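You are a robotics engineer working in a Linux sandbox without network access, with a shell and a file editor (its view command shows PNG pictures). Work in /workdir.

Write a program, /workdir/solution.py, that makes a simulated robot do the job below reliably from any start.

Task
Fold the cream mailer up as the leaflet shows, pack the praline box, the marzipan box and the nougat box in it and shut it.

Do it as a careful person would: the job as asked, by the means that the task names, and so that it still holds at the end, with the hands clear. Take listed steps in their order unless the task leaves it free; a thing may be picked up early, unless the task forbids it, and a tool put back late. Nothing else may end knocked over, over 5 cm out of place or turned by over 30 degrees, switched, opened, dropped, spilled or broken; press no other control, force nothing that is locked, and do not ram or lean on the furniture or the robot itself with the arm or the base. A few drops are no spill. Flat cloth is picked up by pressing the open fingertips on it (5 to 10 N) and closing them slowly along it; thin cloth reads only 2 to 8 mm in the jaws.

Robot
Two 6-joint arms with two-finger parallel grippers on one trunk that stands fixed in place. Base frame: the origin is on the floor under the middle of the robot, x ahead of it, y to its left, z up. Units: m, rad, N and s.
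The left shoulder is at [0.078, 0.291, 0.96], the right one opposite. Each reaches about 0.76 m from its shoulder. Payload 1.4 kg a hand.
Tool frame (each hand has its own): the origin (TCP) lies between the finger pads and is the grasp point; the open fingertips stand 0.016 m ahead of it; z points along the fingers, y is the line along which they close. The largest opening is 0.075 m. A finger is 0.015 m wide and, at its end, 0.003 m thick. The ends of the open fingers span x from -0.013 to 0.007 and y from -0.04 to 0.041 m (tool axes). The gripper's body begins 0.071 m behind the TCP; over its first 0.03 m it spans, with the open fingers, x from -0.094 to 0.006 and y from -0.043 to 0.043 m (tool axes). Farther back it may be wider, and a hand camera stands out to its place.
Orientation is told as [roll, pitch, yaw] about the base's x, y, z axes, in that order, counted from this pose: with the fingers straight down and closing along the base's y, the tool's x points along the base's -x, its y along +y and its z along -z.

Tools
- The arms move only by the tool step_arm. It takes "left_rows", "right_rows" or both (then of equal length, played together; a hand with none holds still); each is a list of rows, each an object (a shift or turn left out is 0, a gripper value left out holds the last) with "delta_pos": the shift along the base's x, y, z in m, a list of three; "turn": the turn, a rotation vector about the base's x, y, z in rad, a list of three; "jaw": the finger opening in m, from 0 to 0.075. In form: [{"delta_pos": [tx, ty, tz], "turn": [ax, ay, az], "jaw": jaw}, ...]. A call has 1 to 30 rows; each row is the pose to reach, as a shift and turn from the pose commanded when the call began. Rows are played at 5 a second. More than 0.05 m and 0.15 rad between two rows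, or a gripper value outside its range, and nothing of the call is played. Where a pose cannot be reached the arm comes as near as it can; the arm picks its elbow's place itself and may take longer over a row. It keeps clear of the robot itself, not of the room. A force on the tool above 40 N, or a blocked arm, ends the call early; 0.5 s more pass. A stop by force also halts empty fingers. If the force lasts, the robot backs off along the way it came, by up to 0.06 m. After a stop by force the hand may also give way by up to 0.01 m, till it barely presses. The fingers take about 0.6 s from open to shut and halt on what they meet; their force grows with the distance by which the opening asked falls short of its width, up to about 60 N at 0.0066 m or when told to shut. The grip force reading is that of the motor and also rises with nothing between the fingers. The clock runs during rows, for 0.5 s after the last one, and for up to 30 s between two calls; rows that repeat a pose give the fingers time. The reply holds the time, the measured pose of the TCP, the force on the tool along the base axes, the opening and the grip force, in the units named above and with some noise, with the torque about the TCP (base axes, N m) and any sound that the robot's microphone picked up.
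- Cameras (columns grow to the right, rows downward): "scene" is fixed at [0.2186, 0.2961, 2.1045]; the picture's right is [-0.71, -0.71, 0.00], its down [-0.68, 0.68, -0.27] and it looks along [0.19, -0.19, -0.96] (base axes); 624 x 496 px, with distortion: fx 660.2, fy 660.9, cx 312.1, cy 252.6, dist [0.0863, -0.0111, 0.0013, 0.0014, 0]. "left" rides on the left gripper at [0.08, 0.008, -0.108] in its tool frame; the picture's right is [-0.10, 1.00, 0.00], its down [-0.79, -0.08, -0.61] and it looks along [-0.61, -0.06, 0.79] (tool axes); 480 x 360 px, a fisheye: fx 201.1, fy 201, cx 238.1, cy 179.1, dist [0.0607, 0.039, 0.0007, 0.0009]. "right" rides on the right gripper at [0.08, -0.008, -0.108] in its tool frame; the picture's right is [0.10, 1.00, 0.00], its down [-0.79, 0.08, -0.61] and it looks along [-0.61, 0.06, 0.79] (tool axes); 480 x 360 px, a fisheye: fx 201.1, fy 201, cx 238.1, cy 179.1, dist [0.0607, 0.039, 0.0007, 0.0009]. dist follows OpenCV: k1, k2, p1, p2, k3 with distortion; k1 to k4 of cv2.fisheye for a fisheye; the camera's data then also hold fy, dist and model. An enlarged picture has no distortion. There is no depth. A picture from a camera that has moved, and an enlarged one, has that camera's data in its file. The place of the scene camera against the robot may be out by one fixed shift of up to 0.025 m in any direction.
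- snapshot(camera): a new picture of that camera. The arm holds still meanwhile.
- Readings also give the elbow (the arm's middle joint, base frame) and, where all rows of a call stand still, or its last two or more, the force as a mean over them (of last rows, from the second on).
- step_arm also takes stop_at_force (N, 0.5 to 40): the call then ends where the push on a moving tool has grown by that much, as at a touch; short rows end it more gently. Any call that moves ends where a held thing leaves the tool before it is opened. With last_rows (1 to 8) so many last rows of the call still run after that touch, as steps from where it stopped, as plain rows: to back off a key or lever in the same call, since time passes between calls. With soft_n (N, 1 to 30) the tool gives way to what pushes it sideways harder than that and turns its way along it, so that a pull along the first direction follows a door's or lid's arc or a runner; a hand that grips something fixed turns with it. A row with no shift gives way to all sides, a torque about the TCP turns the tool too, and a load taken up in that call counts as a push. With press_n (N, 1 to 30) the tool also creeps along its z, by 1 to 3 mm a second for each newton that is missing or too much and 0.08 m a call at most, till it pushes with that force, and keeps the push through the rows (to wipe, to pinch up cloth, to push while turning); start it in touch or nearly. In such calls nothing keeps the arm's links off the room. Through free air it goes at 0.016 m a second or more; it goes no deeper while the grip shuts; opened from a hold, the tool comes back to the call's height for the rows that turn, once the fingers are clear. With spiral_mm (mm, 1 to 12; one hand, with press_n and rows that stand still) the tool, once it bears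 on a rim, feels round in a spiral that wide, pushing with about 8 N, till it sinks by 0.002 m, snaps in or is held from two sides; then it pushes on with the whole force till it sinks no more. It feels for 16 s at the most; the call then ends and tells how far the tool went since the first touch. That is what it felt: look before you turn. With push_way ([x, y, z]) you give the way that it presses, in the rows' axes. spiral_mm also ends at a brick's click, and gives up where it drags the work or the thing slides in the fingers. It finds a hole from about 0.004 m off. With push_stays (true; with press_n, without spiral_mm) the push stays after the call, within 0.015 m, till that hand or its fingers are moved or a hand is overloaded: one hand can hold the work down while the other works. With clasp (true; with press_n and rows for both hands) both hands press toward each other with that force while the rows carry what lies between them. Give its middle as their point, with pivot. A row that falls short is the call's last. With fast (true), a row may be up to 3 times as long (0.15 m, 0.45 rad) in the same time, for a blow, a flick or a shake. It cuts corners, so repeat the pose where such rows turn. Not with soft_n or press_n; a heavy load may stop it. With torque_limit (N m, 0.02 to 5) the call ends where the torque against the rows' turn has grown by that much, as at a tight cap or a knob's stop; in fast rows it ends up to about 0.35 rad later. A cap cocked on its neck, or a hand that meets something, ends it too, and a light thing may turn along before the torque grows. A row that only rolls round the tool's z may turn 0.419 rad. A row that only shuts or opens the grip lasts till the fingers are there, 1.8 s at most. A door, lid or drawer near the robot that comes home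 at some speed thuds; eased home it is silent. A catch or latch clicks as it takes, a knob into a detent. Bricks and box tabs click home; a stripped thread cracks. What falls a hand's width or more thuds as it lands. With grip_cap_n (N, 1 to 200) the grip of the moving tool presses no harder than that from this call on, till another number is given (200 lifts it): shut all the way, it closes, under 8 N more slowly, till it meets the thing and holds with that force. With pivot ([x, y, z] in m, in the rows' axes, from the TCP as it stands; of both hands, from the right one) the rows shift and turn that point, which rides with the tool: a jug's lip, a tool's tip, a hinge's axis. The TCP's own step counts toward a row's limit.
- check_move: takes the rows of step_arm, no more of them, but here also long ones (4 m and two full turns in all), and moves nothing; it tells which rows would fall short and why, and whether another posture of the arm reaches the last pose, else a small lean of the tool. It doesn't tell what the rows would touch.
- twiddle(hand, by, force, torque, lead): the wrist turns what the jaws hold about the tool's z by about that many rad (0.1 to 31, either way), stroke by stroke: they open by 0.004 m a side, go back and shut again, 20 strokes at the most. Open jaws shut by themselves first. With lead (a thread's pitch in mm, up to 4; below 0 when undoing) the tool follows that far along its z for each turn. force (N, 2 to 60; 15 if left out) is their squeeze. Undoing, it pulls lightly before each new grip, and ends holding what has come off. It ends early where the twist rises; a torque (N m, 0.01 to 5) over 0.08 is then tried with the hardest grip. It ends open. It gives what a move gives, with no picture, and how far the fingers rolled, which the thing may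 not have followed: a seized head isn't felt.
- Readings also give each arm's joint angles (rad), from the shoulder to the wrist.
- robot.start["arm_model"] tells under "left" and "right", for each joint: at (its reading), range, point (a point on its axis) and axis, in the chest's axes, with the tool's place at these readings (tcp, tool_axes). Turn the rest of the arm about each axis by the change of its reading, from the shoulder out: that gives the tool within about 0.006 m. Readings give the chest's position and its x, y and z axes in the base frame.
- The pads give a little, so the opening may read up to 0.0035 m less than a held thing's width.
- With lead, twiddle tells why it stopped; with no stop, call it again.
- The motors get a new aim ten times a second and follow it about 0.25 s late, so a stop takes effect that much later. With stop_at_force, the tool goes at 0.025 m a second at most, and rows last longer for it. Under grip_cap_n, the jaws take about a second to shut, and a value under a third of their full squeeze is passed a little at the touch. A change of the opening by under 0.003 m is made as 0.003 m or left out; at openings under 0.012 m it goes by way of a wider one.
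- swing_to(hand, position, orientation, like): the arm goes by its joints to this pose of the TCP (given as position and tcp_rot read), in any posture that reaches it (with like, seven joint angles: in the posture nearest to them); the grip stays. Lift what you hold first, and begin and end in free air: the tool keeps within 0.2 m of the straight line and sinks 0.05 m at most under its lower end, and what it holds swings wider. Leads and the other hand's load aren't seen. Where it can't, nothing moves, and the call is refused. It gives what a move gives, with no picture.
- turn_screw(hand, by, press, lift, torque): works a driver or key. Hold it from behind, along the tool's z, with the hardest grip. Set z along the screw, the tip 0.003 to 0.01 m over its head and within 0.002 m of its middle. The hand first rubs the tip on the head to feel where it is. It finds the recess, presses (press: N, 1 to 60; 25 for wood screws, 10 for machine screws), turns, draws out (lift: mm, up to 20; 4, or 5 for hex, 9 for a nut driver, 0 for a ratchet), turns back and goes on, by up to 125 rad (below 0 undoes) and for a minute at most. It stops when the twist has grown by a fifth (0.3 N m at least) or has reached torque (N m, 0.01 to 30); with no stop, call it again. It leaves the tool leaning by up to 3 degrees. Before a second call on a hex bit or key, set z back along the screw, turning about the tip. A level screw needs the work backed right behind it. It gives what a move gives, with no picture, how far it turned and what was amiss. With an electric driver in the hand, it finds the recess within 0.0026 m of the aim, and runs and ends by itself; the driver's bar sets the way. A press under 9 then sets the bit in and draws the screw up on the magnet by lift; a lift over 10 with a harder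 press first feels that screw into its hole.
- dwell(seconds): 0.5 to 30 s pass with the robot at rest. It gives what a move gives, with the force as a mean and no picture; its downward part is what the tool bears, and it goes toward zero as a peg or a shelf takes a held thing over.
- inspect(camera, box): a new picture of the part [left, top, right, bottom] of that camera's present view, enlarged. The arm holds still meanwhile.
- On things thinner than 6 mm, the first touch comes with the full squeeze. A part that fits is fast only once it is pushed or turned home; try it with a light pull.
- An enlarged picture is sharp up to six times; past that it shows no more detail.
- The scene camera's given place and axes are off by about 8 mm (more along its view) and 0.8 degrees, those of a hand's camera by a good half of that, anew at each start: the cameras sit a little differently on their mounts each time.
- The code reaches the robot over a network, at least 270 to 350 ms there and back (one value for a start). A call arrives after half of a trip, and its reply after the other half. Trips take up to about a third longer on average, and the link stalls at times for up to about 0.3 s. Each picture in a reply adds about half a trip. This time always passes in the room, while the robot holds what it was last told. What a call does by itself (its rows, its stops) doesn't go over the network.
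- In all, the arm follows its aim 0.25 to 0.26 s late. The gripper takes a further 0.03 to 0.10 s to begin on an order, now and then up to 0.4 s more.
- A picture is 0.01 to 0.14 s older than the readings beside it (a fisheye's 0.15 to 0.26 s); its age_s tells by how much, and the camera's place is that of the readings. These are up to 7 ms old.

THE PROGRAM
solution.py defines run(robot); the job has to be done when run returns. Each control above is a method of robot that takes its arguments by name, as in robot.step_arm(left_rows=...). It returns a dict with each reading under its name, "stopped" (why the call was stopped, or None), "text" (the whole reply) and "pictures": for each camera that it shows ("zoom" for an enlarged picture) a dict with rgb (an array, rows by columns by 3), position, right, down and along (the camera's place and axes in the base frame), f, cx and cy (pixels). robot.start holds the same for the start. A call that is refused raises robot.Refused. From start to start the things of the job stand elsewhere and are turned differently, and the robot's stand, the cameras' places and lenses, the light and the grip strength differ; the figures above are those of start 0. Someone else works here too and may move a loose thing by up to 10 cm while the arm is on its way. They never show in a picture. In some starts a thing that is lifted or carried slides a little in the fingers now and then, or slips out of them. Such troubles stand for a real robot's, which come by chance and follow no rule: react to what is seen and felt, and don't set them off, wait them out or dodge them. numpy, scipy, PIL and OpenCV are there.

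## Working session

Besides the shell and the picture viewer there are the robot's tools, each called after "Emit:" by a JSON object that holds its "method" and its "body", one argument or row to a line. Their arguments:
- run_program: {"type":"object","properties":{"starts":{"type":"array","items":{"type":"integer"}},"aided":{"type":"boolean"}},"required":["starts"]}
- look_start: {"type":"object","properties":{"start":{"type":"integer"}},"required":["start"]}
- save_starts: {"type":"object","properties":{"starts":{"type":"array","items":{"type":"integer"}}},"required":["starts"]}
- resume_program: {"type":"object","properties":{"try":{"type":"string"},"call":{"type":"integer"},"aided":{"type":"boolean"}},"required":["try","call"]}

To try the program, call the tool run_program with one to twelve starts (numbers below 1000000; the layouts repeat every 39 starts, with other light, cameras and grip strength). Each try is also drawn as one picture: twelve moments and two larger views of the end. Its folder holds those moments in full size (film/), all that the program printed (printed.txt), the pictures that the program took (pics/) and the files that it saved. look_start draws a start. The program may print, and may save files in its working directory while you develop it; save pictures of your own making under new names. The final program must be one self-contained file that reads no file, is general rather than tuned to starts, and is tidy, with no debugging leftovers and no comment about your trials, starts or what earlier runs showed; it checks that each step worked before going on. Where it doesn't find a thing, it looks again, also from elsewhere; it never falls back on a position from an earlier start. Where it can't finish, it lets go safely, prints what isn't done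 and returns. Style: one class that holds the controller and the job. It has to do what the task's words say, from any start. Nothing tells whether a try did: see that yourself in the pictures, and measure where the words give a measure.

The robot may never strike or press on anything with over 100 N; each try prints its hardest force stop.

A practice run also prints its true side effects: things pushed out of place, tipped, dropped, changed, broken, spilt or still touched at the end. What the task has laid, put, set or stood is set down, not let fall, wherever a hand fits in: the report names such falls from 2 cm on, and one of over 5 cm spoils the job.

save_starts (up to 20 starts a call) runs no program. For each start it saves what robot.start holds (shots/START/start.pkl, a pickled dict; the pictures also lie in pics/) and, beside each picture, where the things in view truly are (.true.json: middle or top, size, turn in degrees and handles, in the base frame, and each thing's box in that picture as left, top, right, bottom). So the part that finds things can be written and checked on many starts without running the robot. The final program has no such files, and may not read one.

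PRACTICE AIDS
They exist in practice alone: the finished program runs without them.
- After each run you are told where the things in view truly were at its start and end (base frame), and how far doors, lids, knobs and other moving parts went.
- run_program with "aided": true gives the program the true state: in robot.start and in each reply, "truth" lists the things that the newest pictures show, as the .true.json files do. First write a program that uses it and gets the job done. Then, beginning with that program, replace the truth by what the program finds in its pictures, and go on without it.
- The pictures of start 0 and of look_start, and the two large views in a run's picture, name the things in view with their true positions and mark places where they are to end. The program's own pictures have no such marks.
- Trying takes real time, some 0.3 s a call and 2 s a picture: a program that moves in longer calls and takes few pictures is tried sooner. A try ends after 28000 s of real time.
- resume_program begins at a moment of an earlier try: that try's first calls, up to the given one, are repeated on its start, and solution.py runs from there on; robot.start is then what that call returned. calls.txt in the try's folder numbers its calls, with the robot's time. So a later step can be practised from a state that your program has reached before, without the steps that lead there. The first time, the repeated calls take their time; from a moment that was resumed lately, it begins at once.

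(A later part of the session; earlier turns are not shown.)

Emit:
{"method": "run_program", "body": {
  "starts": [4],
  "aided": true
}}

```text
start 4: the program ran to its end; ended at 4 s after 8 calls; force stops 0; side effects: none; picture: runs/003_start4/film.png
truly, at the start (base frame, m): cream mailer middle [0.373, 0.062, 0.721], turned -87.0 degrees; praline box middle [0.372, -0.365, 0.739], turned 49.0 degrees; cream mailer inside top [0.377, 0.062, 0.723], turned -87.0 degrees; marzipan box middle [0.424, -0.307, 0.738], turned 49.0 degrees; nougat box middle [0.475, -0.248, 0.738], turned 49.0 degrees; cream mailer front wall middle [0.288, 0.057, 0.721], turned to 0.0 degrees (shut 90.0, open 0.0); cream mailer right front ear middle [0.295, -0.052, 0.721], turned to -0.0 degrees (shut 90.0, open 0.0); treats board middle [0.424, -0.307, 0.725], turned 49.0 degrees; cream mailer right outer wall middle [0.38, -0.058, 0.721], turned to -0.0 degrees (shut 90.0, open 0.0); cream mailer left front ear middle [0.283, 0.166, 0.721], turned to -0.0 degrees (shut 90.0, open 0.0); cream mailer right inner wall middle [0.384, -0.127, 0.721], turned to 0.0 degrees (shut 90.0, open 0.0); cream mailer right wall top middle [0.382, -0.093, 0.721], turned to 0.0 degrees (shut 90.0, open 0.0); cream mailer left outer wall middle [0.366, 0.182, 0.721], turned to -0.0 degrees (shut 90.0, open 0.0); cream mailer back wall middle [0.459, 0.067, 0.721], turned to -0.0 degrees (shut 90.0, open 0.0); cream mailer right back ear middle [0.463, -0.042, 0.721], turned to 0.0 degrees (shut 90.0, open 0.0); cream mailer left wall top middle [0.364, 0.216, 0.721], turned to 0.0 degrees (shut 90.0, open 0.0)
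truly, at the end (base frame, m): cream mailer middle [0.373, 0.062, 0.721], turned -87.0 degrees; praline box middle [0.372, -0.365, 0.739], turned 49.0 degrees; cream mailer inside top [0.377, 0.062, 0.723], turned -87.0 degrees; marzipan box middle [0.424, -0.307, 0.738], turned 49.0 degrees; nougat box middle [0.475, -0.248, 0.738], turned 49.0 degrees; cream mailer front wall middle [0.288, 0.057, 0.721], turned to 0.0 degrees (shut 90.0, open 0.0); cream mailer right front ear middle [0.295, -0.052, 0.721], turned to -0.0 degrees (shut 90.0, open 0.0); treats board middle [0.424, -0.307, 0.725], turned 49.0 degrees; cream mailer right outer wall middle [0.38, -0.058, 0.721], turned to -0.0 degrees (shut 90.0, open 0.0); cream mailer left front ear middle [0.283, 0.166, 0.721], turned to -0.0 degrees (shut 90.0, open 0.0); cream mailer right inner wall middle [0.384, -0.127, 0.721], turned to 0.0 degrees (shut 90.0, open 0.0); cream mailer right wall top middle [0.382, -0.093, 0.721], turned to 0.0 degrees (shut 90.0, open 0.0); cream mailer left outer wall middle [0.366, 0.182, 0.721], turned to -0.0 degrees (shut 90.0, open 0.0); cream mailer back wall middle [0.459, 0.067, 0.721], turned to -0.0 degrees (shut 90.0, open 0.0); cream mailer right back ear middle [0.463, -0.042, 0.721], turned to 0.0 degrees (shut 90.0, open 0.0); cream mailer left wall top middle [0.364, 0.216, 0.721], turned to 0.0 degrees (shut 90.0, open 0.0)
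truly, parts that move: cream mailer front wall turns from 90 (shut) to 0 (open) degrees: 0 at the start, 0 to 0 on the way, 0 at the end; cream mailer right front ear turns from 90 (shut) to 0 (open) degrees: -0 at the start, -0 to -0 on the way, -0 at the end; cream mailer right outer wall turns from 90 (shut) to 0 (open) degrees: -0 at the start, -0 to -0 on the way, -0 at the end; cream mailer left front ear turns from 90 (shut) to 0 (open) degrees: -0 at the start, -0 to -0 on the way, -0 at the end; cream mailer right inner wall turns from 90 (shut) to 0 (open) degrees: 0 at the start, 0 to 0 on the way, 0 at the end; cream mailer right wall top turns from 90 (shut) to 0 (open) degrees: 0 at the start, 0 to 0 on the way, 0 at the end; cream mailer left outer wall turns from 90 (shut) to 0 (open) degrees: -0 at the start, -0 to -0 on the way, -0 at the end; cream mailer back wall turns from 90 (shut) to 0 (open) degrees: -0 at the start, -0 to -0 on the way, -0 at the end
, 0.721], 'now': 0.0, 'shut_open': [90.0, 0.0]}]
1.57 times; it has an f, cx and cy of its own
{'position': array([0.1661, 0.6515, 1.3384]), 'right': array([-0.886 , -0.4636,  0.    ]), 'down': array([-0.3008,  0.5748, -0.761 ]), 'along': array([ 0.3528, -0.6742, -0.6488]), 'f': 1029.6, 'cx': 494.6, 'cy': 391.2, 'age_s': 0.078, 'rgb': (497, 624, 3)}
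5.01 times; it has an f, cx and cy of its own
{'position': array([0.1661, 0.6515, 1.3384]), 'right': array([-0.886 , -0.4636,  0.    ]), 'down': array([-0.3008,  0.5748, -0.761 ]), 'along': array([ 0.3528, -0.6742, -0.6488]), 'f': 3291.3, 'cx': 1459.3, 'cy': 953.6, 'age_s': 0.098, 'rgb': (497, 624, 3)}
5.02 times; it has an f, cx and cy of its own
{'position': array([0.1661, 0.6515, 1.3384]), 'right': array([-0.886 , -0.4636,  0.    ]), 'down': array([-0.3008,  0.5748, -0.761 ]), 'along': array([ 0.3528, -0.6742, -0.6488]), 'f': 3296.6, 'cx': 1068.2, 'cy': 1105.5, 'age_s': 0.098, 'rgb': (497, 624, 3)}
5.00 times; it has an f, cx and cy of its own
{'position': array([0.1661, 0.6515, 1.3384]), 'right': array([-0.886 , -0.4636,  0.    ]), 'down': array([-0.3008,  0.5748, -0.761 ]), 'along': array([ 0.3528, -0.6742, -0.6488]), 'f': 3283.2, 'cx': 918.9, 'cy': 857.2, 'age_s': 0.078, 'rgb': (497, 624, 3)}
5.00 times; it has an f, cx and cy of its own
{'position': array([0.1661, 0.6515, 1.3384]), 'right': array([-0.886 , -0.4636,  0.    ]), 'down': array([-0.3008,  0.5748, -0.761 ]), 'along': array([ 0.3528, -0.6742, -0.6488]), 'f': 3285.9, 'cx': 1459.9, 'cy': 608.5, 'age_s': 0.091, 'rgb': (497, 624, 3)}
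4.99 times; it has an f, cx and cy of its own
{'position': array([0.1661, 0.6515, 1.3384]), 'right': array([-0.886 , -0.4636,  0.    ]), 'down': array([-0.3008,  0.5748, -0.761 ]), 'along': array([ 0.3528, -0.6742, -0.6488]), 'f': 3275.3, 'cx': 1065.7, 'cy': 608.5, 'age_s': 0.085, 'rgb': (497, 624, 3)}
4.54 times; it has an f, cx and cy of its own
{'position': array([0.1661, 0.6515, 1.3384]), 'right': array([-0.886 , -0.4636,  0.    ]), 'down': array([-0.3008,  0.5748, -0.761 ]), 'along': array([ 0.3528, -0.6742, -0.6488]), 'f': 2981.3, 'cx': 1221.6, 'cy': 282.8, 'age_s': 0.085, 'rgb': (497, 624, 3)}
1.79 times; it has an f, cx and cy of its own
{'position': array([0.1661, 0.6515, 1.3384]), 'right': array([-0.886 , -0.4636,  0.    ]), 'down': array([-0.3008,  0.5748, -0.761 ]), 'along': array([ 0.3528, -0.6742, -0.6488]), 'f': 1175.0, 'cx': 245.4, 'cy': 129.6, 'age_s': 0.088, 'rgb': (497, 624, 3)}
['Refused', 'start']
```

```bash
cd /workdir; ls -R runs/003_start4 | head -70; cat runs/003_start4/calls.txt; python3 -c "
from PIL import Image
import glob
fs=sorted(glob.glob('runs/003_start4/pics/*zoom*.png'))
print(fs)
W=Image.new('RGB',(624*3,497*2))
for j,f in enumerate(fs[1:7]): W.paste(Image.open(f),(624*(j%3),497*(j//3)))
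W.save('/tmp/m.png')
"
```

```text
runs/003_start4:
calls.txt
film
film.png
pics
printed.txt
solution.py

runs/003_start4/film:
00_0s.png
01_0s.png
02_0s.png
03_0s.png
04_0s.png
05_0s.png
06_4s.png
07_4s.png
08_4s.png
09_4s.png
10_4s.png
11_4s.png

runs/003_start4/pics:
000_left.json
000_left.png
000_right.json
000_right.png
000_scene.json
000_scene.png
001_zoom.json
001_zoom.png
002_zoom.json
002_zoom.png
003_zoom.json
003_zoom.png
004_zoom.json
004_zoom.png
005_zoom.json
005_zoom.png
006_zoom.json
006_zoom.png
007_zoom.json
007_zoom.png
008_zoom.json
008_zoom.png
1 0.2 s inspect
2 0.7 s inspect
3 1.2 s inspect
4 1.7 s inspect
5 2.2 s inspect
6 2.7 s inspect
7 3.2 s inspect
8 3.7 s inspect
['runs/003_start4/pics/001_zoom.png', 'runs/003_start4/pics/002_zoom.png', 'runs/003_start4/pics/003_zoom.png', 'runs/003_start4/pics/004_zoom.png', 'runs/003_start4/pics/005_zoom.png', 'runs/003_start4/pics/006_zoom.png', 'runs/003_start4/pics/007_zoom.png', 'runs/003_start4/pics/008_zoom.png']
```

View /tmp/m.png

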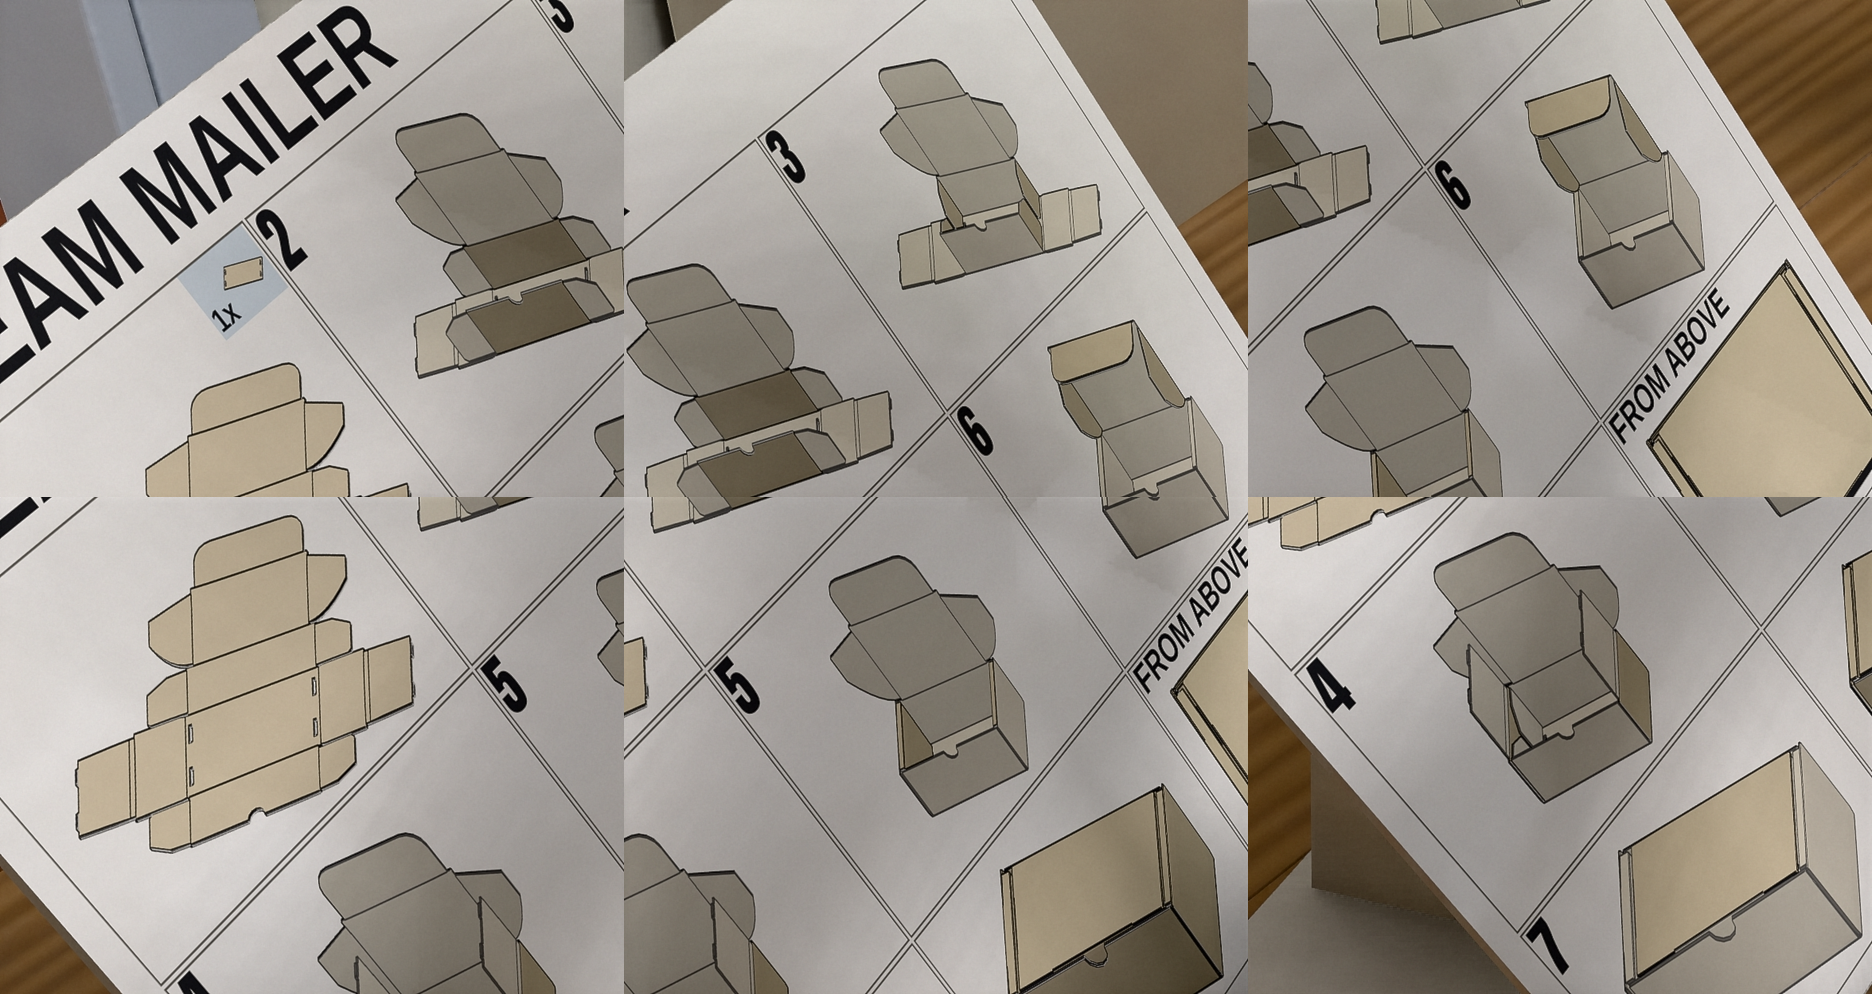

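```bash
cd /workdir; head -c 6000 runs/003_start4/printed.txt; python3 -c "
from PIL import Image
import glob
fs=sorted(glob.glob('runs/003_start4/pics/*zoom*.png'))
W=Image.new('RGB',(624*2,497))
for j,f in enumerate([fs[0],fs[7]]): W.paste(Image.open(f),(624*(j%3),497*(j//3)))
W.save('/tmp/m.png')
"
```

```text
[{'name': 'cream mailer', 'centre': [0.373, 0.062, 0.721], 'size': [0.176, 0.108, 0.003], 'yaw': -87.0, 'tilt': 0, 'foot_top_z': [0.72, 0.723]}, {'name': 'praline box', 'centre': [0.372, -0.365, 0.739], 'size': [0.04, 0.074, 0.019], 'yaw': 49.0, 'tilt': 0, 'foot_top_z': [0.73, 0.749]}, {'name': 'cream mailer inside', 'top': [0.377, 0.062, 0.723], 'size': [0.132, 0.081], 'yaw': -87.0}, {'name': 'marzipan box', 'centre': [0.424, -0.307, 0.738], 'size': [0.04, 0.076, 0.017], 'yaw': 49.0, 'tilt': 0, 'foot_top_z': [0.73, 0.747]}, {'name': 'nougat box', 'centre': [0.475, -0.248, 0.738], 'size': [0.038, 0.072, 0.017], 'yaw': 49.0, 'tilt': 0, 'foot_top_z': [0.73, 0.747]}, {'name': 'cream mailer front wall', 'centre': [0.288, 0.057, 0.721], 'moves': 'turns', 'axis': [-0.06, 1.0, 0.0], 'pivot': [0.319, 0.059, 0.721], 'now': 0.0, 'shut_open': [90.0, 0.0]}, {'name': 'cream mailer right front ear', 'centre': [0.295, -0.052, 0.721], 'handles': [[0.3, -0.07, 0.721]], 'moves': 'turns', 'axis': [-1.0, -0.06, 0.0], 'pivot': [0.292, -0.028, 0.721], 'now': -0.0, 'shut_open': [90.0, 0.0]}, {'name': 'treats board', 'centre': [0.424, -0.307, 0.725], 'size': [0.24, 0.14, 0.01], 'yaw': 49.0, 'tilt': 0, 'foot_top_z': [0.72, 0.73]}, {'name': 'cream mailer right outer wall', 'centre': [0.38, -0.058, 0.721], 'moves': 'turns', 'axis': [-1.0, -0.06, 0.0], 'pivot': [0.378, -0.026, 0.721], 'now': -0.0, 'shut_open': [90.0, 0.0]}, {'name': 'cream mailer left front ear', 'centre': [0.283, 0.166,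 0.721], 'handles': [[0.286, 0.184, 0.721]], 'moves': 'turns', 'axis': [1.0, 0.06, 0.0], 'pivot': [0.282, 0.142, 0.721], 'now': -0.0, 'shut_open': [90.0, 0.0]}, {'name': 'cream mailer right inner wall', 'centre': [0.384, -0.127, 0.721], 'handles': [[0.385, -0.15, 0.721]], 'moves': 'turns', 'axis': [-1.0, -0.06, 0.0], 'pivot': [0.382, -0.096, 0.721], 'now': 0.0, 'shut_open': [90.0, 0.0]}, {'name': 'cream mailer right wall top', 'centre': [0.382, -0.093, 0.721], 'moves': 'turns', 'axis': [-1.0, -0.06, 0.0], 'pivot': [0.382, -0.089, 0.721], 'now': 0.0, 'shut_open': [90.0, 0.0]}, {'name': 'cream mailer left outer wall', 'centre': [0.366, 0.182, 0.721], 'moves': 'turns', 'axis': [1.0, 0.06, 0.0], 'pivot': [0.368, 0.15, 0.721], 'now': -0.0, 'shut_open': [90.0, 0.0]}, {'name': 'cream mailer back wall', 'centre': [0.459, 0.067, 0.721], 'moves': 'turns', 'axis': [0.06, -1.0, 0.0], 'pivot': [0.427, 0.065, 0.721], 'now': -0.0, 'shut_open': [90.0, 0.0]}, {'name': 'cream mailer right back ear', 'centre': [0.463, -0.042, 0.721], 'handles': [[0.46, -0.06, 0.721]], 'moves': 'turns', 'axis': [-1.0, -0.06, 0.0], 'pivot': [0.464, -0.018, 0.721], 'now': 0.0, 'shut_open': [90.0, 0.0]}, {'name': 'cream mailer left wall top', 'centre': [0.364, 0.216, 0.721], 'moves': 'turns', 'axis': [1.0, 0.06, 0.0], 'pivot': [0.364, 0.213, 0.721], 'now': 0.0, 'shut_open': [90.0, 0.0]}]
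1.57 times; it has an f, cx and cy of its own
{'position': array([0.1661, 0.6515, 1.3384]), 'right': array([-0.886 , -0.4636,  0.    ]), 'down': array([-0.3008,  0.5748, -0.761 ]), 'along': array([ 0.3528, -0.6742, -0.6488]), 'f': 1029.6, 'cx': 494.6, 'cy': 391.2, 'age_s': 0.078, 'rgb': (497, 624, 3)}
5.01 times; it has an f, cx and cy of its own
{'position': array([0.1661, 0.6515, 1.3384]), 'right': array([-0.886 , -0.4636,  0.    ]), 'down': array([-0.3008,  0.5748, -0.761 ]), 'along': array([ 0.3528, -0.6742, -0.6488]), 'f': 3291.3, 'cx': 1459.3, 'cy': 953.6, 'age_s': 0.098, 'rgb': (497, 624, 3)}
5.02 times; it has an f, cx and cy of its own
{'position': array([0.1661, 0.6515, 1.3384]), 'right': array([-0.886 , -0.4636,  0.    ]), 'down': array([-0.3008,  0.5748, -0.761 ]), 'along': array([ 0.3528, -0.6742, -0.6488]), 'f': 3296.6, 'cx': 1068.2, 'cy': 1105.5, 'age_s': 0.098, 'rgb': (497, 624, 3)}
5.00 times; it has an f, cx and cy of its own
{'position': array([0.1661, 0.6515, 1.3384]), 'right': array([-0.886 , -0.4636,  0.    ]), 'down': array([-0.3008,  0.5748, -0.761 ]), 'along': array([ 0.3528, -0.6742, -0.6488]), 'f': 3283.2, 'cx': 918.9, 'cy': 857.2, 'age_s': 0.078, 'rgb': (497, 624, 3)}
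5.00 times; it has an f, cx and cy of its own
{'position': array([0.1661, 0.6515, 1.3384]), 'right': array([-0.886 , -0.4636,  0.    ]), 'down': array([-0.3008,  0.5748, -0.761 ]), 'along': array([ 0.3528, -0.6742, -0.6488]), 'f': 3285.9, 'cx': 1459.9, 'cy': 608.5, 'age_s': 0.091, 'rgb': (497, 624, 3)}
4.99 times; it has an f, cx and cy of its own
{'position': array([0.1661, 0.6515, 1.3384]), 'right': array([-0.886 , -0.4636,  0.    ]), 'down': array([-0.3008,  0.5748, -0.761 ]), 'along': array([ 0.3528, -0.6742, -0.6488]), 'f': 3275.3, 'cx': 1065.7, 'cy': 608.5, 'age_s': 0.085, 'rgb': (497, 624, 3)}
4.54 times; it has an f, cx and cy of its own
{'position': array([0.1661, 0.6515, 1.3384]), 'right': array([-0.886 , -0.4636,  0.    ]), 'down': array([-0.3008,  0.5748, -0.761 ]), 'along': array([ 0.3528, -0.6742, -0.6488]), 'f': 2981.3, 'cx': 1221.6, 'cy': 282.8, 'age_s': 0.085, 'rgb': (497, 624, 3)}
1.79 times; it has an f, cx and cy of its own
{'position': array([0.1661, 0.6515, 1.3384]), 'right': array([-0.886 , -0.4636,  0.    ]), 'down': array([-0.3008,  0.5748, -0.761 ]), 'along': array([ 0.3528, -0.6742, -0.6488]), 'f': 1175.0, 'cx': 245.4, 'cy': 129.6, 'age_s': 0.088, 'rgb': (497, 624, 3)}
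['Refused', 'start']
```

View /tmp/m.png

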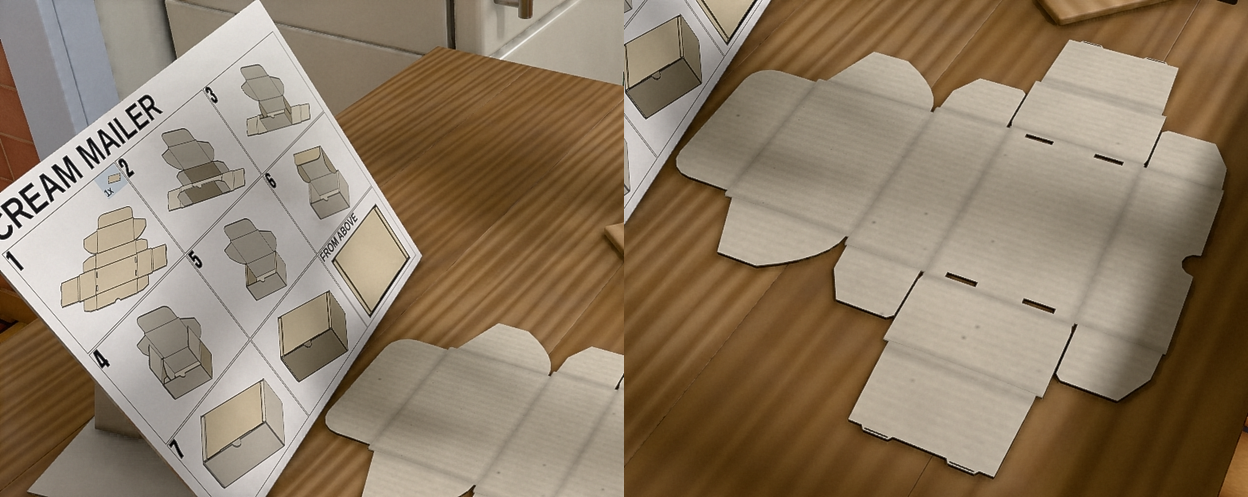

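View /workdir/runs/003_start4/film.png

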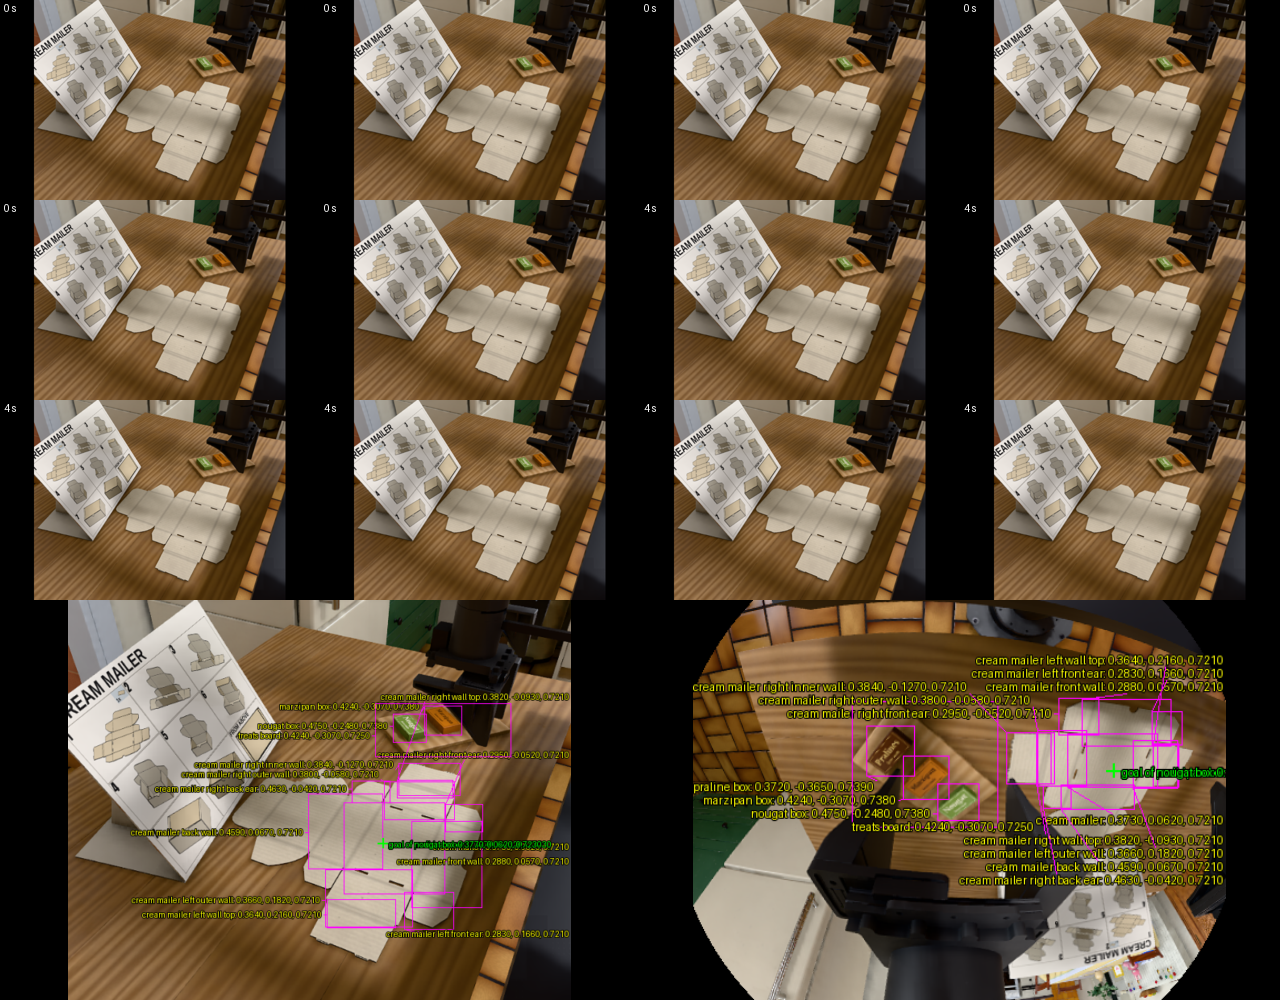

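```bash
mkdir -p /workdir/dev; cd /workdir
cat > dev/lib.py <<'E'
import numpy as np, cv2, json, time
from scipy.spatial.transform import Rotation as Rot
np.set_printoptions(precision=4, suppress=True, linewidth=160)
R0=np.diag([-1.,1.,-1.])
def rpy2R(r): return Rot.from_euler('xyz',r).as_matrix()@R0
def R2rpy(R): return Rot.from_matrix(R@R0).as_euler('xyz')
def rv(v): return Rot.from_rotvec(v).as_matrix()
def logR(R): return Rot.from_matrix(R).as_rotvec()
def unit(v): v=np.asarray(v,float); return v/np.linalg.norm(v)
def frame(z,x):
    z=unit(z); x=np.asarray(x,float); x=unit(x-z*(x@z)); return np.c_[x,np.cross(z,x),z]
def project(c,P):
    P=np.atleast_2d(P)-c['position']; X=P@c['right']; Y=P@c['down']; Z=P@c['along']
    m=c.get('model'); fy=c.get('fy',c['f'])
    if m=='fisheye':
        r=np.hypot(X,Y)+1e-12; t=np.arctan2(r,Z); k=c['dist']; td=t*(1+k[0]*t**2+k[1]*t**4+k[2]*t**6+k[3]*t**8)
        x=X/r*td; y=Y/r*td
    else:
        x=X/Z; y=Y/Z
        if m=='radial':
            k1,k2,p1,p2,k3=c['dist']; r2=x*x+y*y; g=1+k1*r2+k2*r2**2+k3*r2**3
            x,y=x*g+2*p1*x*y+p2*(r2+2*x*x), y*g+p1*(r2+2*y*y)+2*p2*x*y
    return np.c_[c['f']*x+c['cx'],fy*y+c['cy']]
def loadpic(png):
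    c=json.load(open(png[:-4]+'.json')); c={k:(np.array(v) if isinstance(v,list) else v) for k,v in c.items()}
    c['rgb']=cv2.imread(png)[:,:,::-1].copy(); return c
class Kin:
    def __init__(s,m,chest=np.array([0,0,0.9597])):
        idx=[0,1,3,4,5,6]; s.idx=idx
        s.at=np.array(m['at'])[idx]; s.rng=np.array(m['range'])[idx]; s.pt=np.array(m['point'])[idx]+chest
        s.ax=np.array(m['axis'])[idx]; s.ax/=np.linalg.norm(s.ax,axis=1)[:,None]
        s.p0=np.array(m['tcp'])+chest; s.R0=Rot.from_matrix(np.array(m['tool_axes']).T).as_matrix()
    def fk(s,q,full=False):
        R=np.eye(3); t=np.zeros(3); pts=[]; axs=[]
        for i in range(6):
            pts.append(R@s.pt[i]+t); axs.append(R@s.ax[i])
            Ri=cv2.Rodrigues(s.ax[i]*(q[i]-s.at[i]))[0]; t=t+R@(s.pt[i]-Ri@s.pt[i]); R=R@Ri
        p=R@s.p0+t; R=R@s.R0
        return (p,R,np.array(pts),np.array(axs)) if full else (p,R)
    def ik(s,p,R,q=None,it=40):
        q=np.array(s.at if q is None else q,float)
        for _ in range(it):
            pp,RR,pts,axs=s.fk(q,True)
            e=np.r_[p-pp,0.2*cv2.Rodrigues(R@RR.T)[0].ravel()]
            if np.abs(e).max()<1e-5: break
            J=np.r_[np.cross(axs,pp-pts).T,0.2*axs.T]
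            dq=J.T@np.linalg.solve(J@J.T+1e-5*np.eye(6),e); dq*=min(1,0.4/np.abs(dq).max())
            q=np.clip(q+dq,s.rng[:,0],s.rng[:,1])
        return q,np.linalg.norm(e)
class Dev:
    def __init__(s,robot):
        s.r=robot; s.last=robot.start; s.cmd={}
        for h in('left','right'): s.sync(h)
    def pose(s,h): return np.array(s.last[h+'_position']),rpy2R(s.last[h+'_tcp_rot'])
    def sync(s,h): s.cmd[h]=s.pose(h)
    def rows(s,h,way,step,turn):
        p0,Q0=s.cmd[h]; p,Q=p0,Q0; out=[]
        for w in way:
            p1=p if w[0] is None else np.array(w[0],float); Q1=Q if len(w)<2 or w[1] is None else w[1]; jaw=w[2] if len(w)>2 else None
            v=logR(Q1@Q.T); n=max(1,int(np.ceil(max(np.linalg.norm(p1-p)/step,np.linalg.norm(v)/turn)-1e-6)))
            for k in range(1,n+1): out.append((p+(p1-p)*k/n,rv(v*k/n)@Q,jaw))
            p,Q=p1,Q1
        return out
    def go(s,left=None,right=None,step=0.04,turn=0.14,say=True,**kw):
        W={h:s.rows(h,w,step,turn) for h,w in(('left',left),('right',right)) if w is not None}
        n=max(len(v) for v in W.values())
        for v in W.values(): v+= [v[-1]]*(n-len(v))
        for a in range(0,n,30):
            args={}
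            for h,v in W.items():
                p0,Q0=s.cmd[h]; rr=[]
                for p,Q,j in v[a:a+30]:
                    d={'delta_pos':[float(x) for x in p-p0],'turn':[float(x) for x in logR(Q@Q0.T)]}
                    if j is not None: d['jaw']=float(j)
                    rr.append(d)
                args[h+'_rows']=rr; s.cmd[h]=(p,Q)
            s.last=s.r.step_arm(**args,**kw)
            if s.last['stopped']:
                for h in W: s.sync(h)
                break
        if say: s.show(W)
        return s.last
    def show(s,hs=('left','right')):
        L=s.last
        for h in hs:
            p,Q=s.pose(h); pc,Qc=s.cmd[h]
            print(f"t={L['clock']:.1f} {h[0]} p={np.round(p*1000,1)} e={np.round((p-pc)*1000,1)} er={np.round(np.degrees(logR(Q@Qc.T)),1)} F={L[h+'_ft_force']} w={L[h+'_width']} g={L[h+'_grip_force']}",L['stopped'] or '')
        ex=[l for l in L['text'].split('\n') if not l.startswith(('left_','right_','clock','chest'))]
        if ex: print('   ',ex)
    def zoom(s,P,half,cam='scene',c=None):
        c=c or s.r.start['pictures'][cam]; u=project(c,np.array(P))[0]; d=np.linalg.norm(np.array(P)-c['position']); r=half/d*c['f']
        return s.r.inspect(camera=cam,box=[int(u[0]-r),int(u[1]-r*.8),int(u[0]+r),int(u[1]+r*.8)])
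E
cat > solution.py <<'E'
import sys, os, time
print(os.getcwd(), os.listdir('.'))
sys.path.insert(0,'/workdir/dev')
from lib import *
def run(robot):
    d=Dev(robot)
    t=time.time()
    r=d.go(left=[([0.40,0.25,0.86],rpy2R([0,0,0]))],right=[([0.3,-0.4,1.0],)])
    print(r['text'], r.keys(), r['pictures'].keys(), time.time()-t)
    for rpy,jaw in (([0,0,0],0.075),([0,0,1.08],0.075),([0,0,-0.49],0.075),([0,0,-0.49],0.0),([0,0,1.08],0.0)):
        d.go(left=[([0.36,0.22,0.86],rpy2R(rpy),jaw),(None,),(None,),(None,)])
        d.zoom([0.36,0.22,0.92],0.13)
        d.zoom([0.36,0.22,0.87],0.06)
        robot.snapshot(camera='left')
        print(time.time()-t)
E
```

```text
(no output)
```

Emit:
{"method": "run_program", "body": {
  "starts": [4],
  "aided": true
}}

```text
start 4: the program ran to its end; ended at 25 s after 21 calls; force stops 0; side effects: none; picture: runs/004_start4/film.png
truly, at the start (base frame, m): cream mailer middle [0.373, 0.062, 0.721], turned -87.0 degrees; praline box middle [0.372, -0.365, 0.739], turned 49.0 degrees; cream mailer inside top [0.377, 0.062, 0.723], turned -87.0 degrees; marzipan box middle [0.424, -0.307, 0.738], turned 49.0 degrees; nougat box middle [0.475, -0.248, 0.738], turned 49.0 degrees; cream mailer front wall middle [0.288, 0.057, 0.721], turned to 0.0 degrees (shut 90.0, open 0.0); cream mailer right front ear middle [0.295, -0.052, 0.721], turned to -0.0 degrees (shut 90.0, open 0.0); treats board middle [0.424, -0.307, 0.725], turned 49.0 degrees; cream mailer right outer wall middle [0.38, -0.058, 0.721], turned to -0.0 degrees (shut 90.0, open 0.0); cream mailer left front ear middle [0.283, 0.166, 0.721], turned to -0.0 degrees (shut 90.0, open 0.0); cream mailer right inner wall middle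 [0.384, -0.127, 0.721], turned to 0.0 degrees (shut 90.0, open 0.0); cream mailer right wall top middle [0.382, -0.093, 0.721], turned to 0.0 degrees (shut 90.0, open 0.0); cream mailer left outer wall middle [0.366, 0.182, 0.721], turned to -0.0 degrees (shut 90.0, open 0.0); cream mailer back wall middle [0.459, 0.067, 0.721], turned to -0.0 degrees (shut 90.0, open 0.0); cream mailer right back ear middle [0.463, -0.042, 0.721], turned to 0.0 degrees (shut 90.0, open 0.0); cream mailer left wall top middle [0.364, 0.216, 0.721], turned to 0.0 degrees (shut 90.0, open 0.0)
truly, at the end (base frame, m): cream mailer middle [0.373, 0.062, 0.721], turned -87.0 degrees; praline box middle [0.372, -0.365, 0.739], turned 49.0 degrees; cream mailer inside top [0.377, 0.062, 0.723], turned -87.0 degrees; marzipan box middle [0.424, -0.307, 0.738], turned 49.0 degrees; nougat box middle [0.475, -0.248, 0.738], turned 49.0 degrees; cream mailer left wall top middle [0.364, 0.216, 0.721], turned to 0.0 degrees (shut 90.0, open 0.0); cream mailer left inner wall middle [0.362, 0.251, 0.721], turned to 0.0 degrees (shut 90.0, open 0.0); cream mailer left outer wall middle [0.366, 0.182, 0.721], turned to -0.0 degrees (shut 90.0, open 0.0); cream mailer left front ear middle [0.283, 0.166, 0.721], turned to -0.0 degrees (shut 90.0, open 0.0); cream mailer left back ear middle [0.451, 0.175, 0.721], turned to 0.0 degrees (shut 90.0, open 0.0); cream mailer front wall middle [0.288, 0.057, 0.721], turned to 0.0 degrees (shut 90.0, open 0.0); cream mailer back wall middle [0.459, 0.067, 0.721], turned to -0.0 degrees (shut 90.0, open 0.0); cream mailer left lid wing middle [0.537, 0.171, 0.721], turned to 0.0 degrees (shut 90.0, open 0.0); cream mailer lid middle [0.542, 0.071, 0.721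], turned to -0.0 degrees (shut 90.0, open 0.0); cream mailer right front ear middle [0.295, -0.052, 0.721], turned to -0.0 degrees (shut 90.0, open 0.0); cream mailer right outer wall middle [0.38, -0.058, 0.721], turned to -0.0 degrees (shut 90.0, open 0.0)
truly, parts that move: cream mailer front wall turns from 90 (shut) to 0 (open) degrees: 0 at the start, 0 to 0 on the way, 0 at the end; cream mailer right front ear turns from 90 (shut) to 0 (open) degrees: -0 at the start, -0 to -0 on the way, -0 at the end; cream mailer right outer wall turns from 90 (shut) to 0 (open) degrees: -0 at the start, -0 to -0 on the way, -0 at the end; cream mailer left front ear turns from 90 (shut) to 0 (open) degrees: -0 at the start, -0 to -0 on the way, -0 at the end; cream mailer right inner wall turns from 90 (shut) to 0 (open) degrees: 0 at the start, 0 to 0 on the way, 0 at the end; cream mailer right wall top turns from 90 (shut) to 0 (open) degrees: 0 at the start, 0 to 0 on the way, 0 at the end; cream mailer left outer wall turns from 90 (shut) to 0 (open) degrees: -0 at the start, -0 to -0 on the way, -0 at the end; cream mailer back wall turns from 90 (shut) to 0 (open) degrees: -0 at the start, -0 to -0 on the way, -0 at the end
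=[-0.7 -0.2 -0.5] F=[-3.0, 0.5, -0.5] w=0.075 g=0.0 
    ["left joints allow a turn about the tool's z of: [2.269, -1.92]", "right joints allow a turn about the tool's z of: [2.618, -1.745]"]
clock: 2.1
left_position: [0.3983, 0.2512, 0.8632]
left_tcp_rot: [0.012, 0.0, 0.003]
left_ft_force: [-5.7, -0.2, -0.3]
left_wrist_torque: [0.01, 0.06, 0.08]
left_width: 0.075
left_grip_force: 0.0
left_joint angles: [0.131, 0.511, 0.0, 1.651, 0.983, 1.581, 0.134]
left_elbow: [0.208, 0.2799, 1.1901]
right_position: [0.2983, -0.4042, 0.9994]
right_tcp_rot: [-0.002, -0.007, -0.004]
right_ft_force: [-3.0, 0.5, -0.5]
right_wrist_torque: [-0.04, 0.0, -0.03]
right_width: 0.075
right_grip_force: 0.0
right_joint angles: [-0.354, 0.105, 0.0, 1.637, 1.393, 1.569, -0.351]
right_elbow: [0.1052, -0.3161, 1.2231]
left joints allow a turn about the tool's z of: [2.269, -1.92]
right joints allow a turn about the tool's z of: [2.618, -1.745]
chest position: [0.0001, -0.0, 0.9599]
chest axes: [[1.0, 0.0, 0.0], [0.0, 1.0, 0.0], [0.0, 0.0, 1.0]] dict_keys(['stopped', 'text', 'clock', 'left_position', 'left_tcp_rot', 'left_ft_force', 'left_wrist_torque', 'left_width', 'left_grip_force', 'left_joint angles', 'left_elbow', 'right_position', 'right_tcp_rot', 'right_ft_force', 'right_wrist_torque', 'right_width', 'right_grip_force', 'right_joint angles', 'right_elbow', "left joints allow a turn about the tool's z of", "right joints allow a turn about the tool's z of", 'chest position', 'chest axes', 'truth', 'pictures']) dict_keys([]) 1.287635326385498
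t=4.0 l p=[360.2 222.2 858.3] e=[ 0.2  2.2 -1.7] er=[ 0.6  0.7 -0.2] F=[1.7, 0.2, 0.1] w=0.075 g=0.0 
    ["left joints allow a turn about the tool's z of: [2.443, -1.92]"]
4.920788049697876
t=8.5 l p=[359.1 219.3 857.1] e=[-0.9 -0.7 -2.9] er=[ 0.4  0.9 -0.8] F=[2.7, -2.0, -0.3] w=0.075 g=0.1 
    ["left joints allow a turn about the tool's z of: [3.491, -0.698]"]
9.460458517074585
t=14.0 l p=[360.5 221.  860.5] e=[0.5 1.  0.5] er=[-0.  -0.3  0.7] F=[0.9, -0.5, 0.1] w=0.075 g=0.1 
    ["left joints allow a turn about the tool's z of: [1.92, -2.269]"]
14.132953882217407
t=17.5 l p=[360.2 221.  860.4] e=[0.2 1.  0.4] er=[ 0.  -0.2  0.7] F=[-0.2, 0.3, 1.4] w=0.0 g=36.6 
    ["left joints allow a turn about the tool's z of: [1.92, -2.269]"]
17.649771451950073
t=22.9 l p=[358.6 218.6 858.1] e=[-1.4 -1.4 -1.9] er=[ 0.2  0.8 -0.7] F=[1.8, -0.3, -0.6] w=0.0 g=36.5 
    ["left joints allow a turn about the tool's z of: [3.491, -0.698]"]
22.63337540626526
```

```bash
cd /workdir; head -c 400 runs/004_start4/printed.txt; cat > dev/mont.py <<'E'
import sys, glob
from PIL import Image, ImageDraw
# usage: mont.py cols width files...
cols=int(sys.argv[1]); w=int(sys.argv[2]); fs=sys.argv[3:]
h=int(w*0.79); W=Image.new('RGB',(w*cols,h*((len(fs)+cols-1)//cols)))
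for j,f in enumerate(fs):
    im=Image.open(f).convert('RGB'); s=min(w/im.width,h/im.height); im=im.resize((int(im.width*s),int(im.height*s)),Image.LANCZOS)
    ImageDraw.Draw(im).text((3,2),f.split('/')[-1][:-4],fill=(255,255,0)); W.paste(im,(w*(j%cols),h*(j//cols)))
W.save('/tmp/m.png')
E
ls runs/004_start4/pics/*.png; python3 dev/mont.py 4 440 $(ls runs/004_start4/pics/*zoom.png | tail -8)
```

```text
/workdir/runs/004_start4 ['.link', 'solution.py', 'printed.txt', 'pics']
t=2.1 l p=[398.3 251.2 863.2] e=[-1.7  1.2  3.2] er=[0.7 0.  0.2] F=[-5.7, -0.2, -0.3] w=0.075 g=0.0 
t=2.1 r p=[ 298.3 -404.2  999.4] e=[-1.7 -4.2 -0.6] er=[-0.7 -0.2 -0.5] F=[-3.0, 0.5, -0.5] w=0.075 g=0.0 
    ["left joints allow a turn about the tool's z of: [2.269, -1.92]", "right joints allow a turn about the tool's z oruns/004_start4/pics/000_left.png
runs/004_start4/pics/000_right.png
runs/004_start4/pics/000_scene.png
runs/004_start4/pics/003_zoom.png
runs/004_start4/pics/004_zoom.png
runs/004_start4/pics/005_left.png
runs/004_start4/pics/008_zoom.png
runs/004_start4/pics/009_zoom.png
runs/004_start4/pics/010_left.png
runs/004_start4/pics/013_zoom.png
runs/004_start4/pics/014_zoom.png
runs/004_start4/pics/015_left.png
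runs/004_start4/pics/017_zoom.png
runs/004_start4/pics/018_zoom.png
runs/004_start4/pics/019_left.png
runs/004_start4/pics/022_zoom.png
runs/004_start4/pics/023_zoom.png
runs/004_start4/pics/024_left.png
```

View /tmp/m.png

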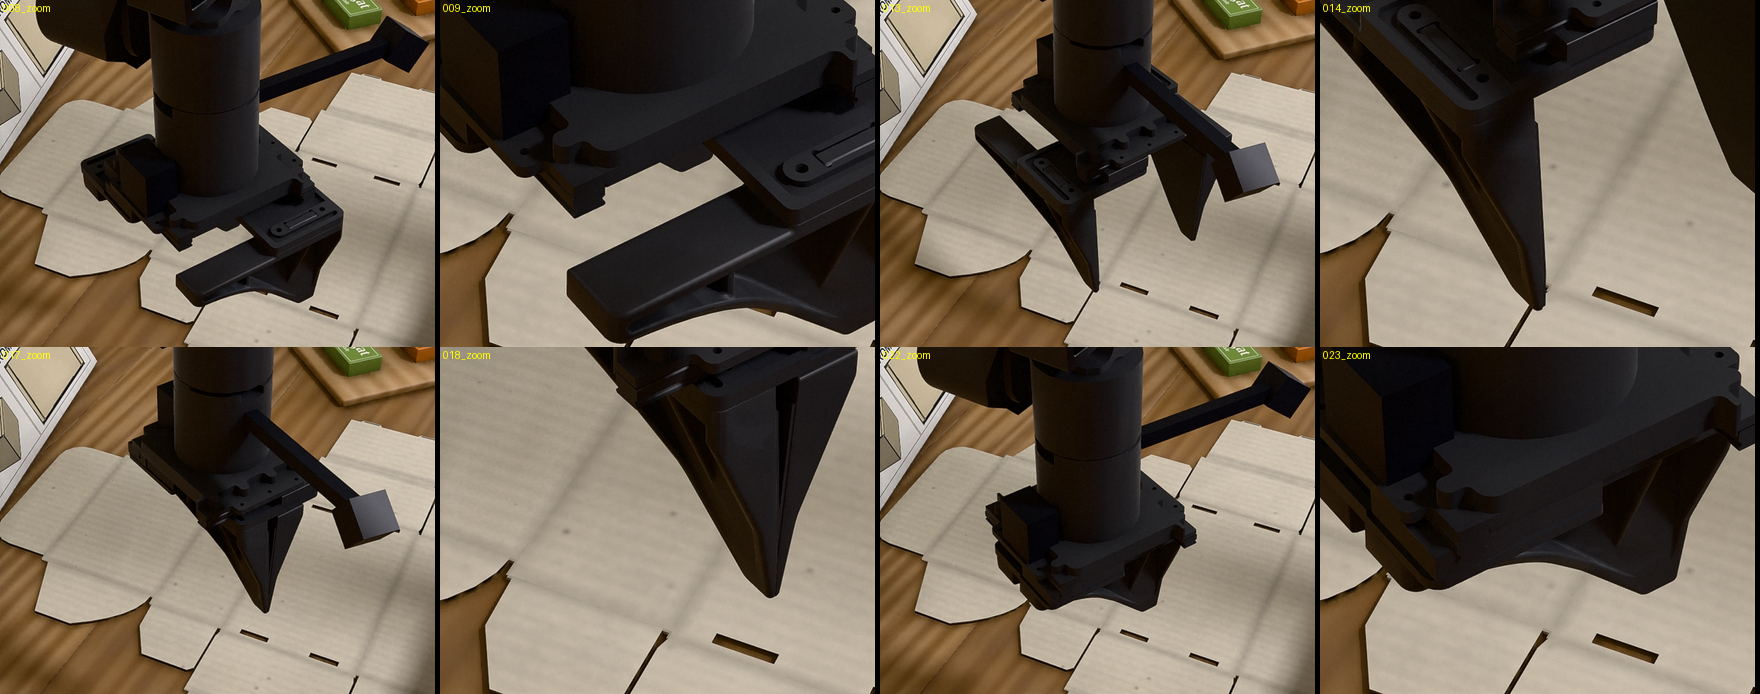

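```bash
cd /workdir; sed -i "s/if not l.startswith(('left_','right_','clock','chest'))/if not l.startswith(('left','right','clock','chest'))/" dev/lib.py; cat > solution.py <<'E'
import sys, os, time
sys.path.insert(0,'/workdir/dev')
from lib import *
def run(robot):
    d=Dev(robot)
    c=robot.start['pictures']['scene']
    d.go(left=[([0.2,0.55,1.0],)],right=[([0.25,-0.45,1.0],)])
    for P in ([0.373,0.062,0.72],[0.54,0.07,0.72],[0.373,0.2,0.72],[0.373,-0.08,0.72],[0.29,0.06,0.72],[0.62,0.07,0.72],[0.5,0.17,0.72],[0.5,-0.04,0.72]):
        d.zoom(P,0.125)
    P=np.array([0.36,0.30,0.88])
    v=unit(P+[0,-0.03,0.03]-c['position']); r=unit(np.cross(v,[0,0,1])); z=np.cross(v,r)
    d.go(left=[([0.36,0.3,1.0],)])
    for x,jaw in ((r,0.075),(-v,0.075),(-v,0.0),(-r,0.0)):
        d.go(left=[(P,frame(z,x),jaw),(None,),(None,),(None,)])
        d.zoom(P-0.08*z,0.16)
        d.zoom(P-0.03*z,0.075)
        print(d.last['left_joint angles'])
E
```

```text
(no output)
```

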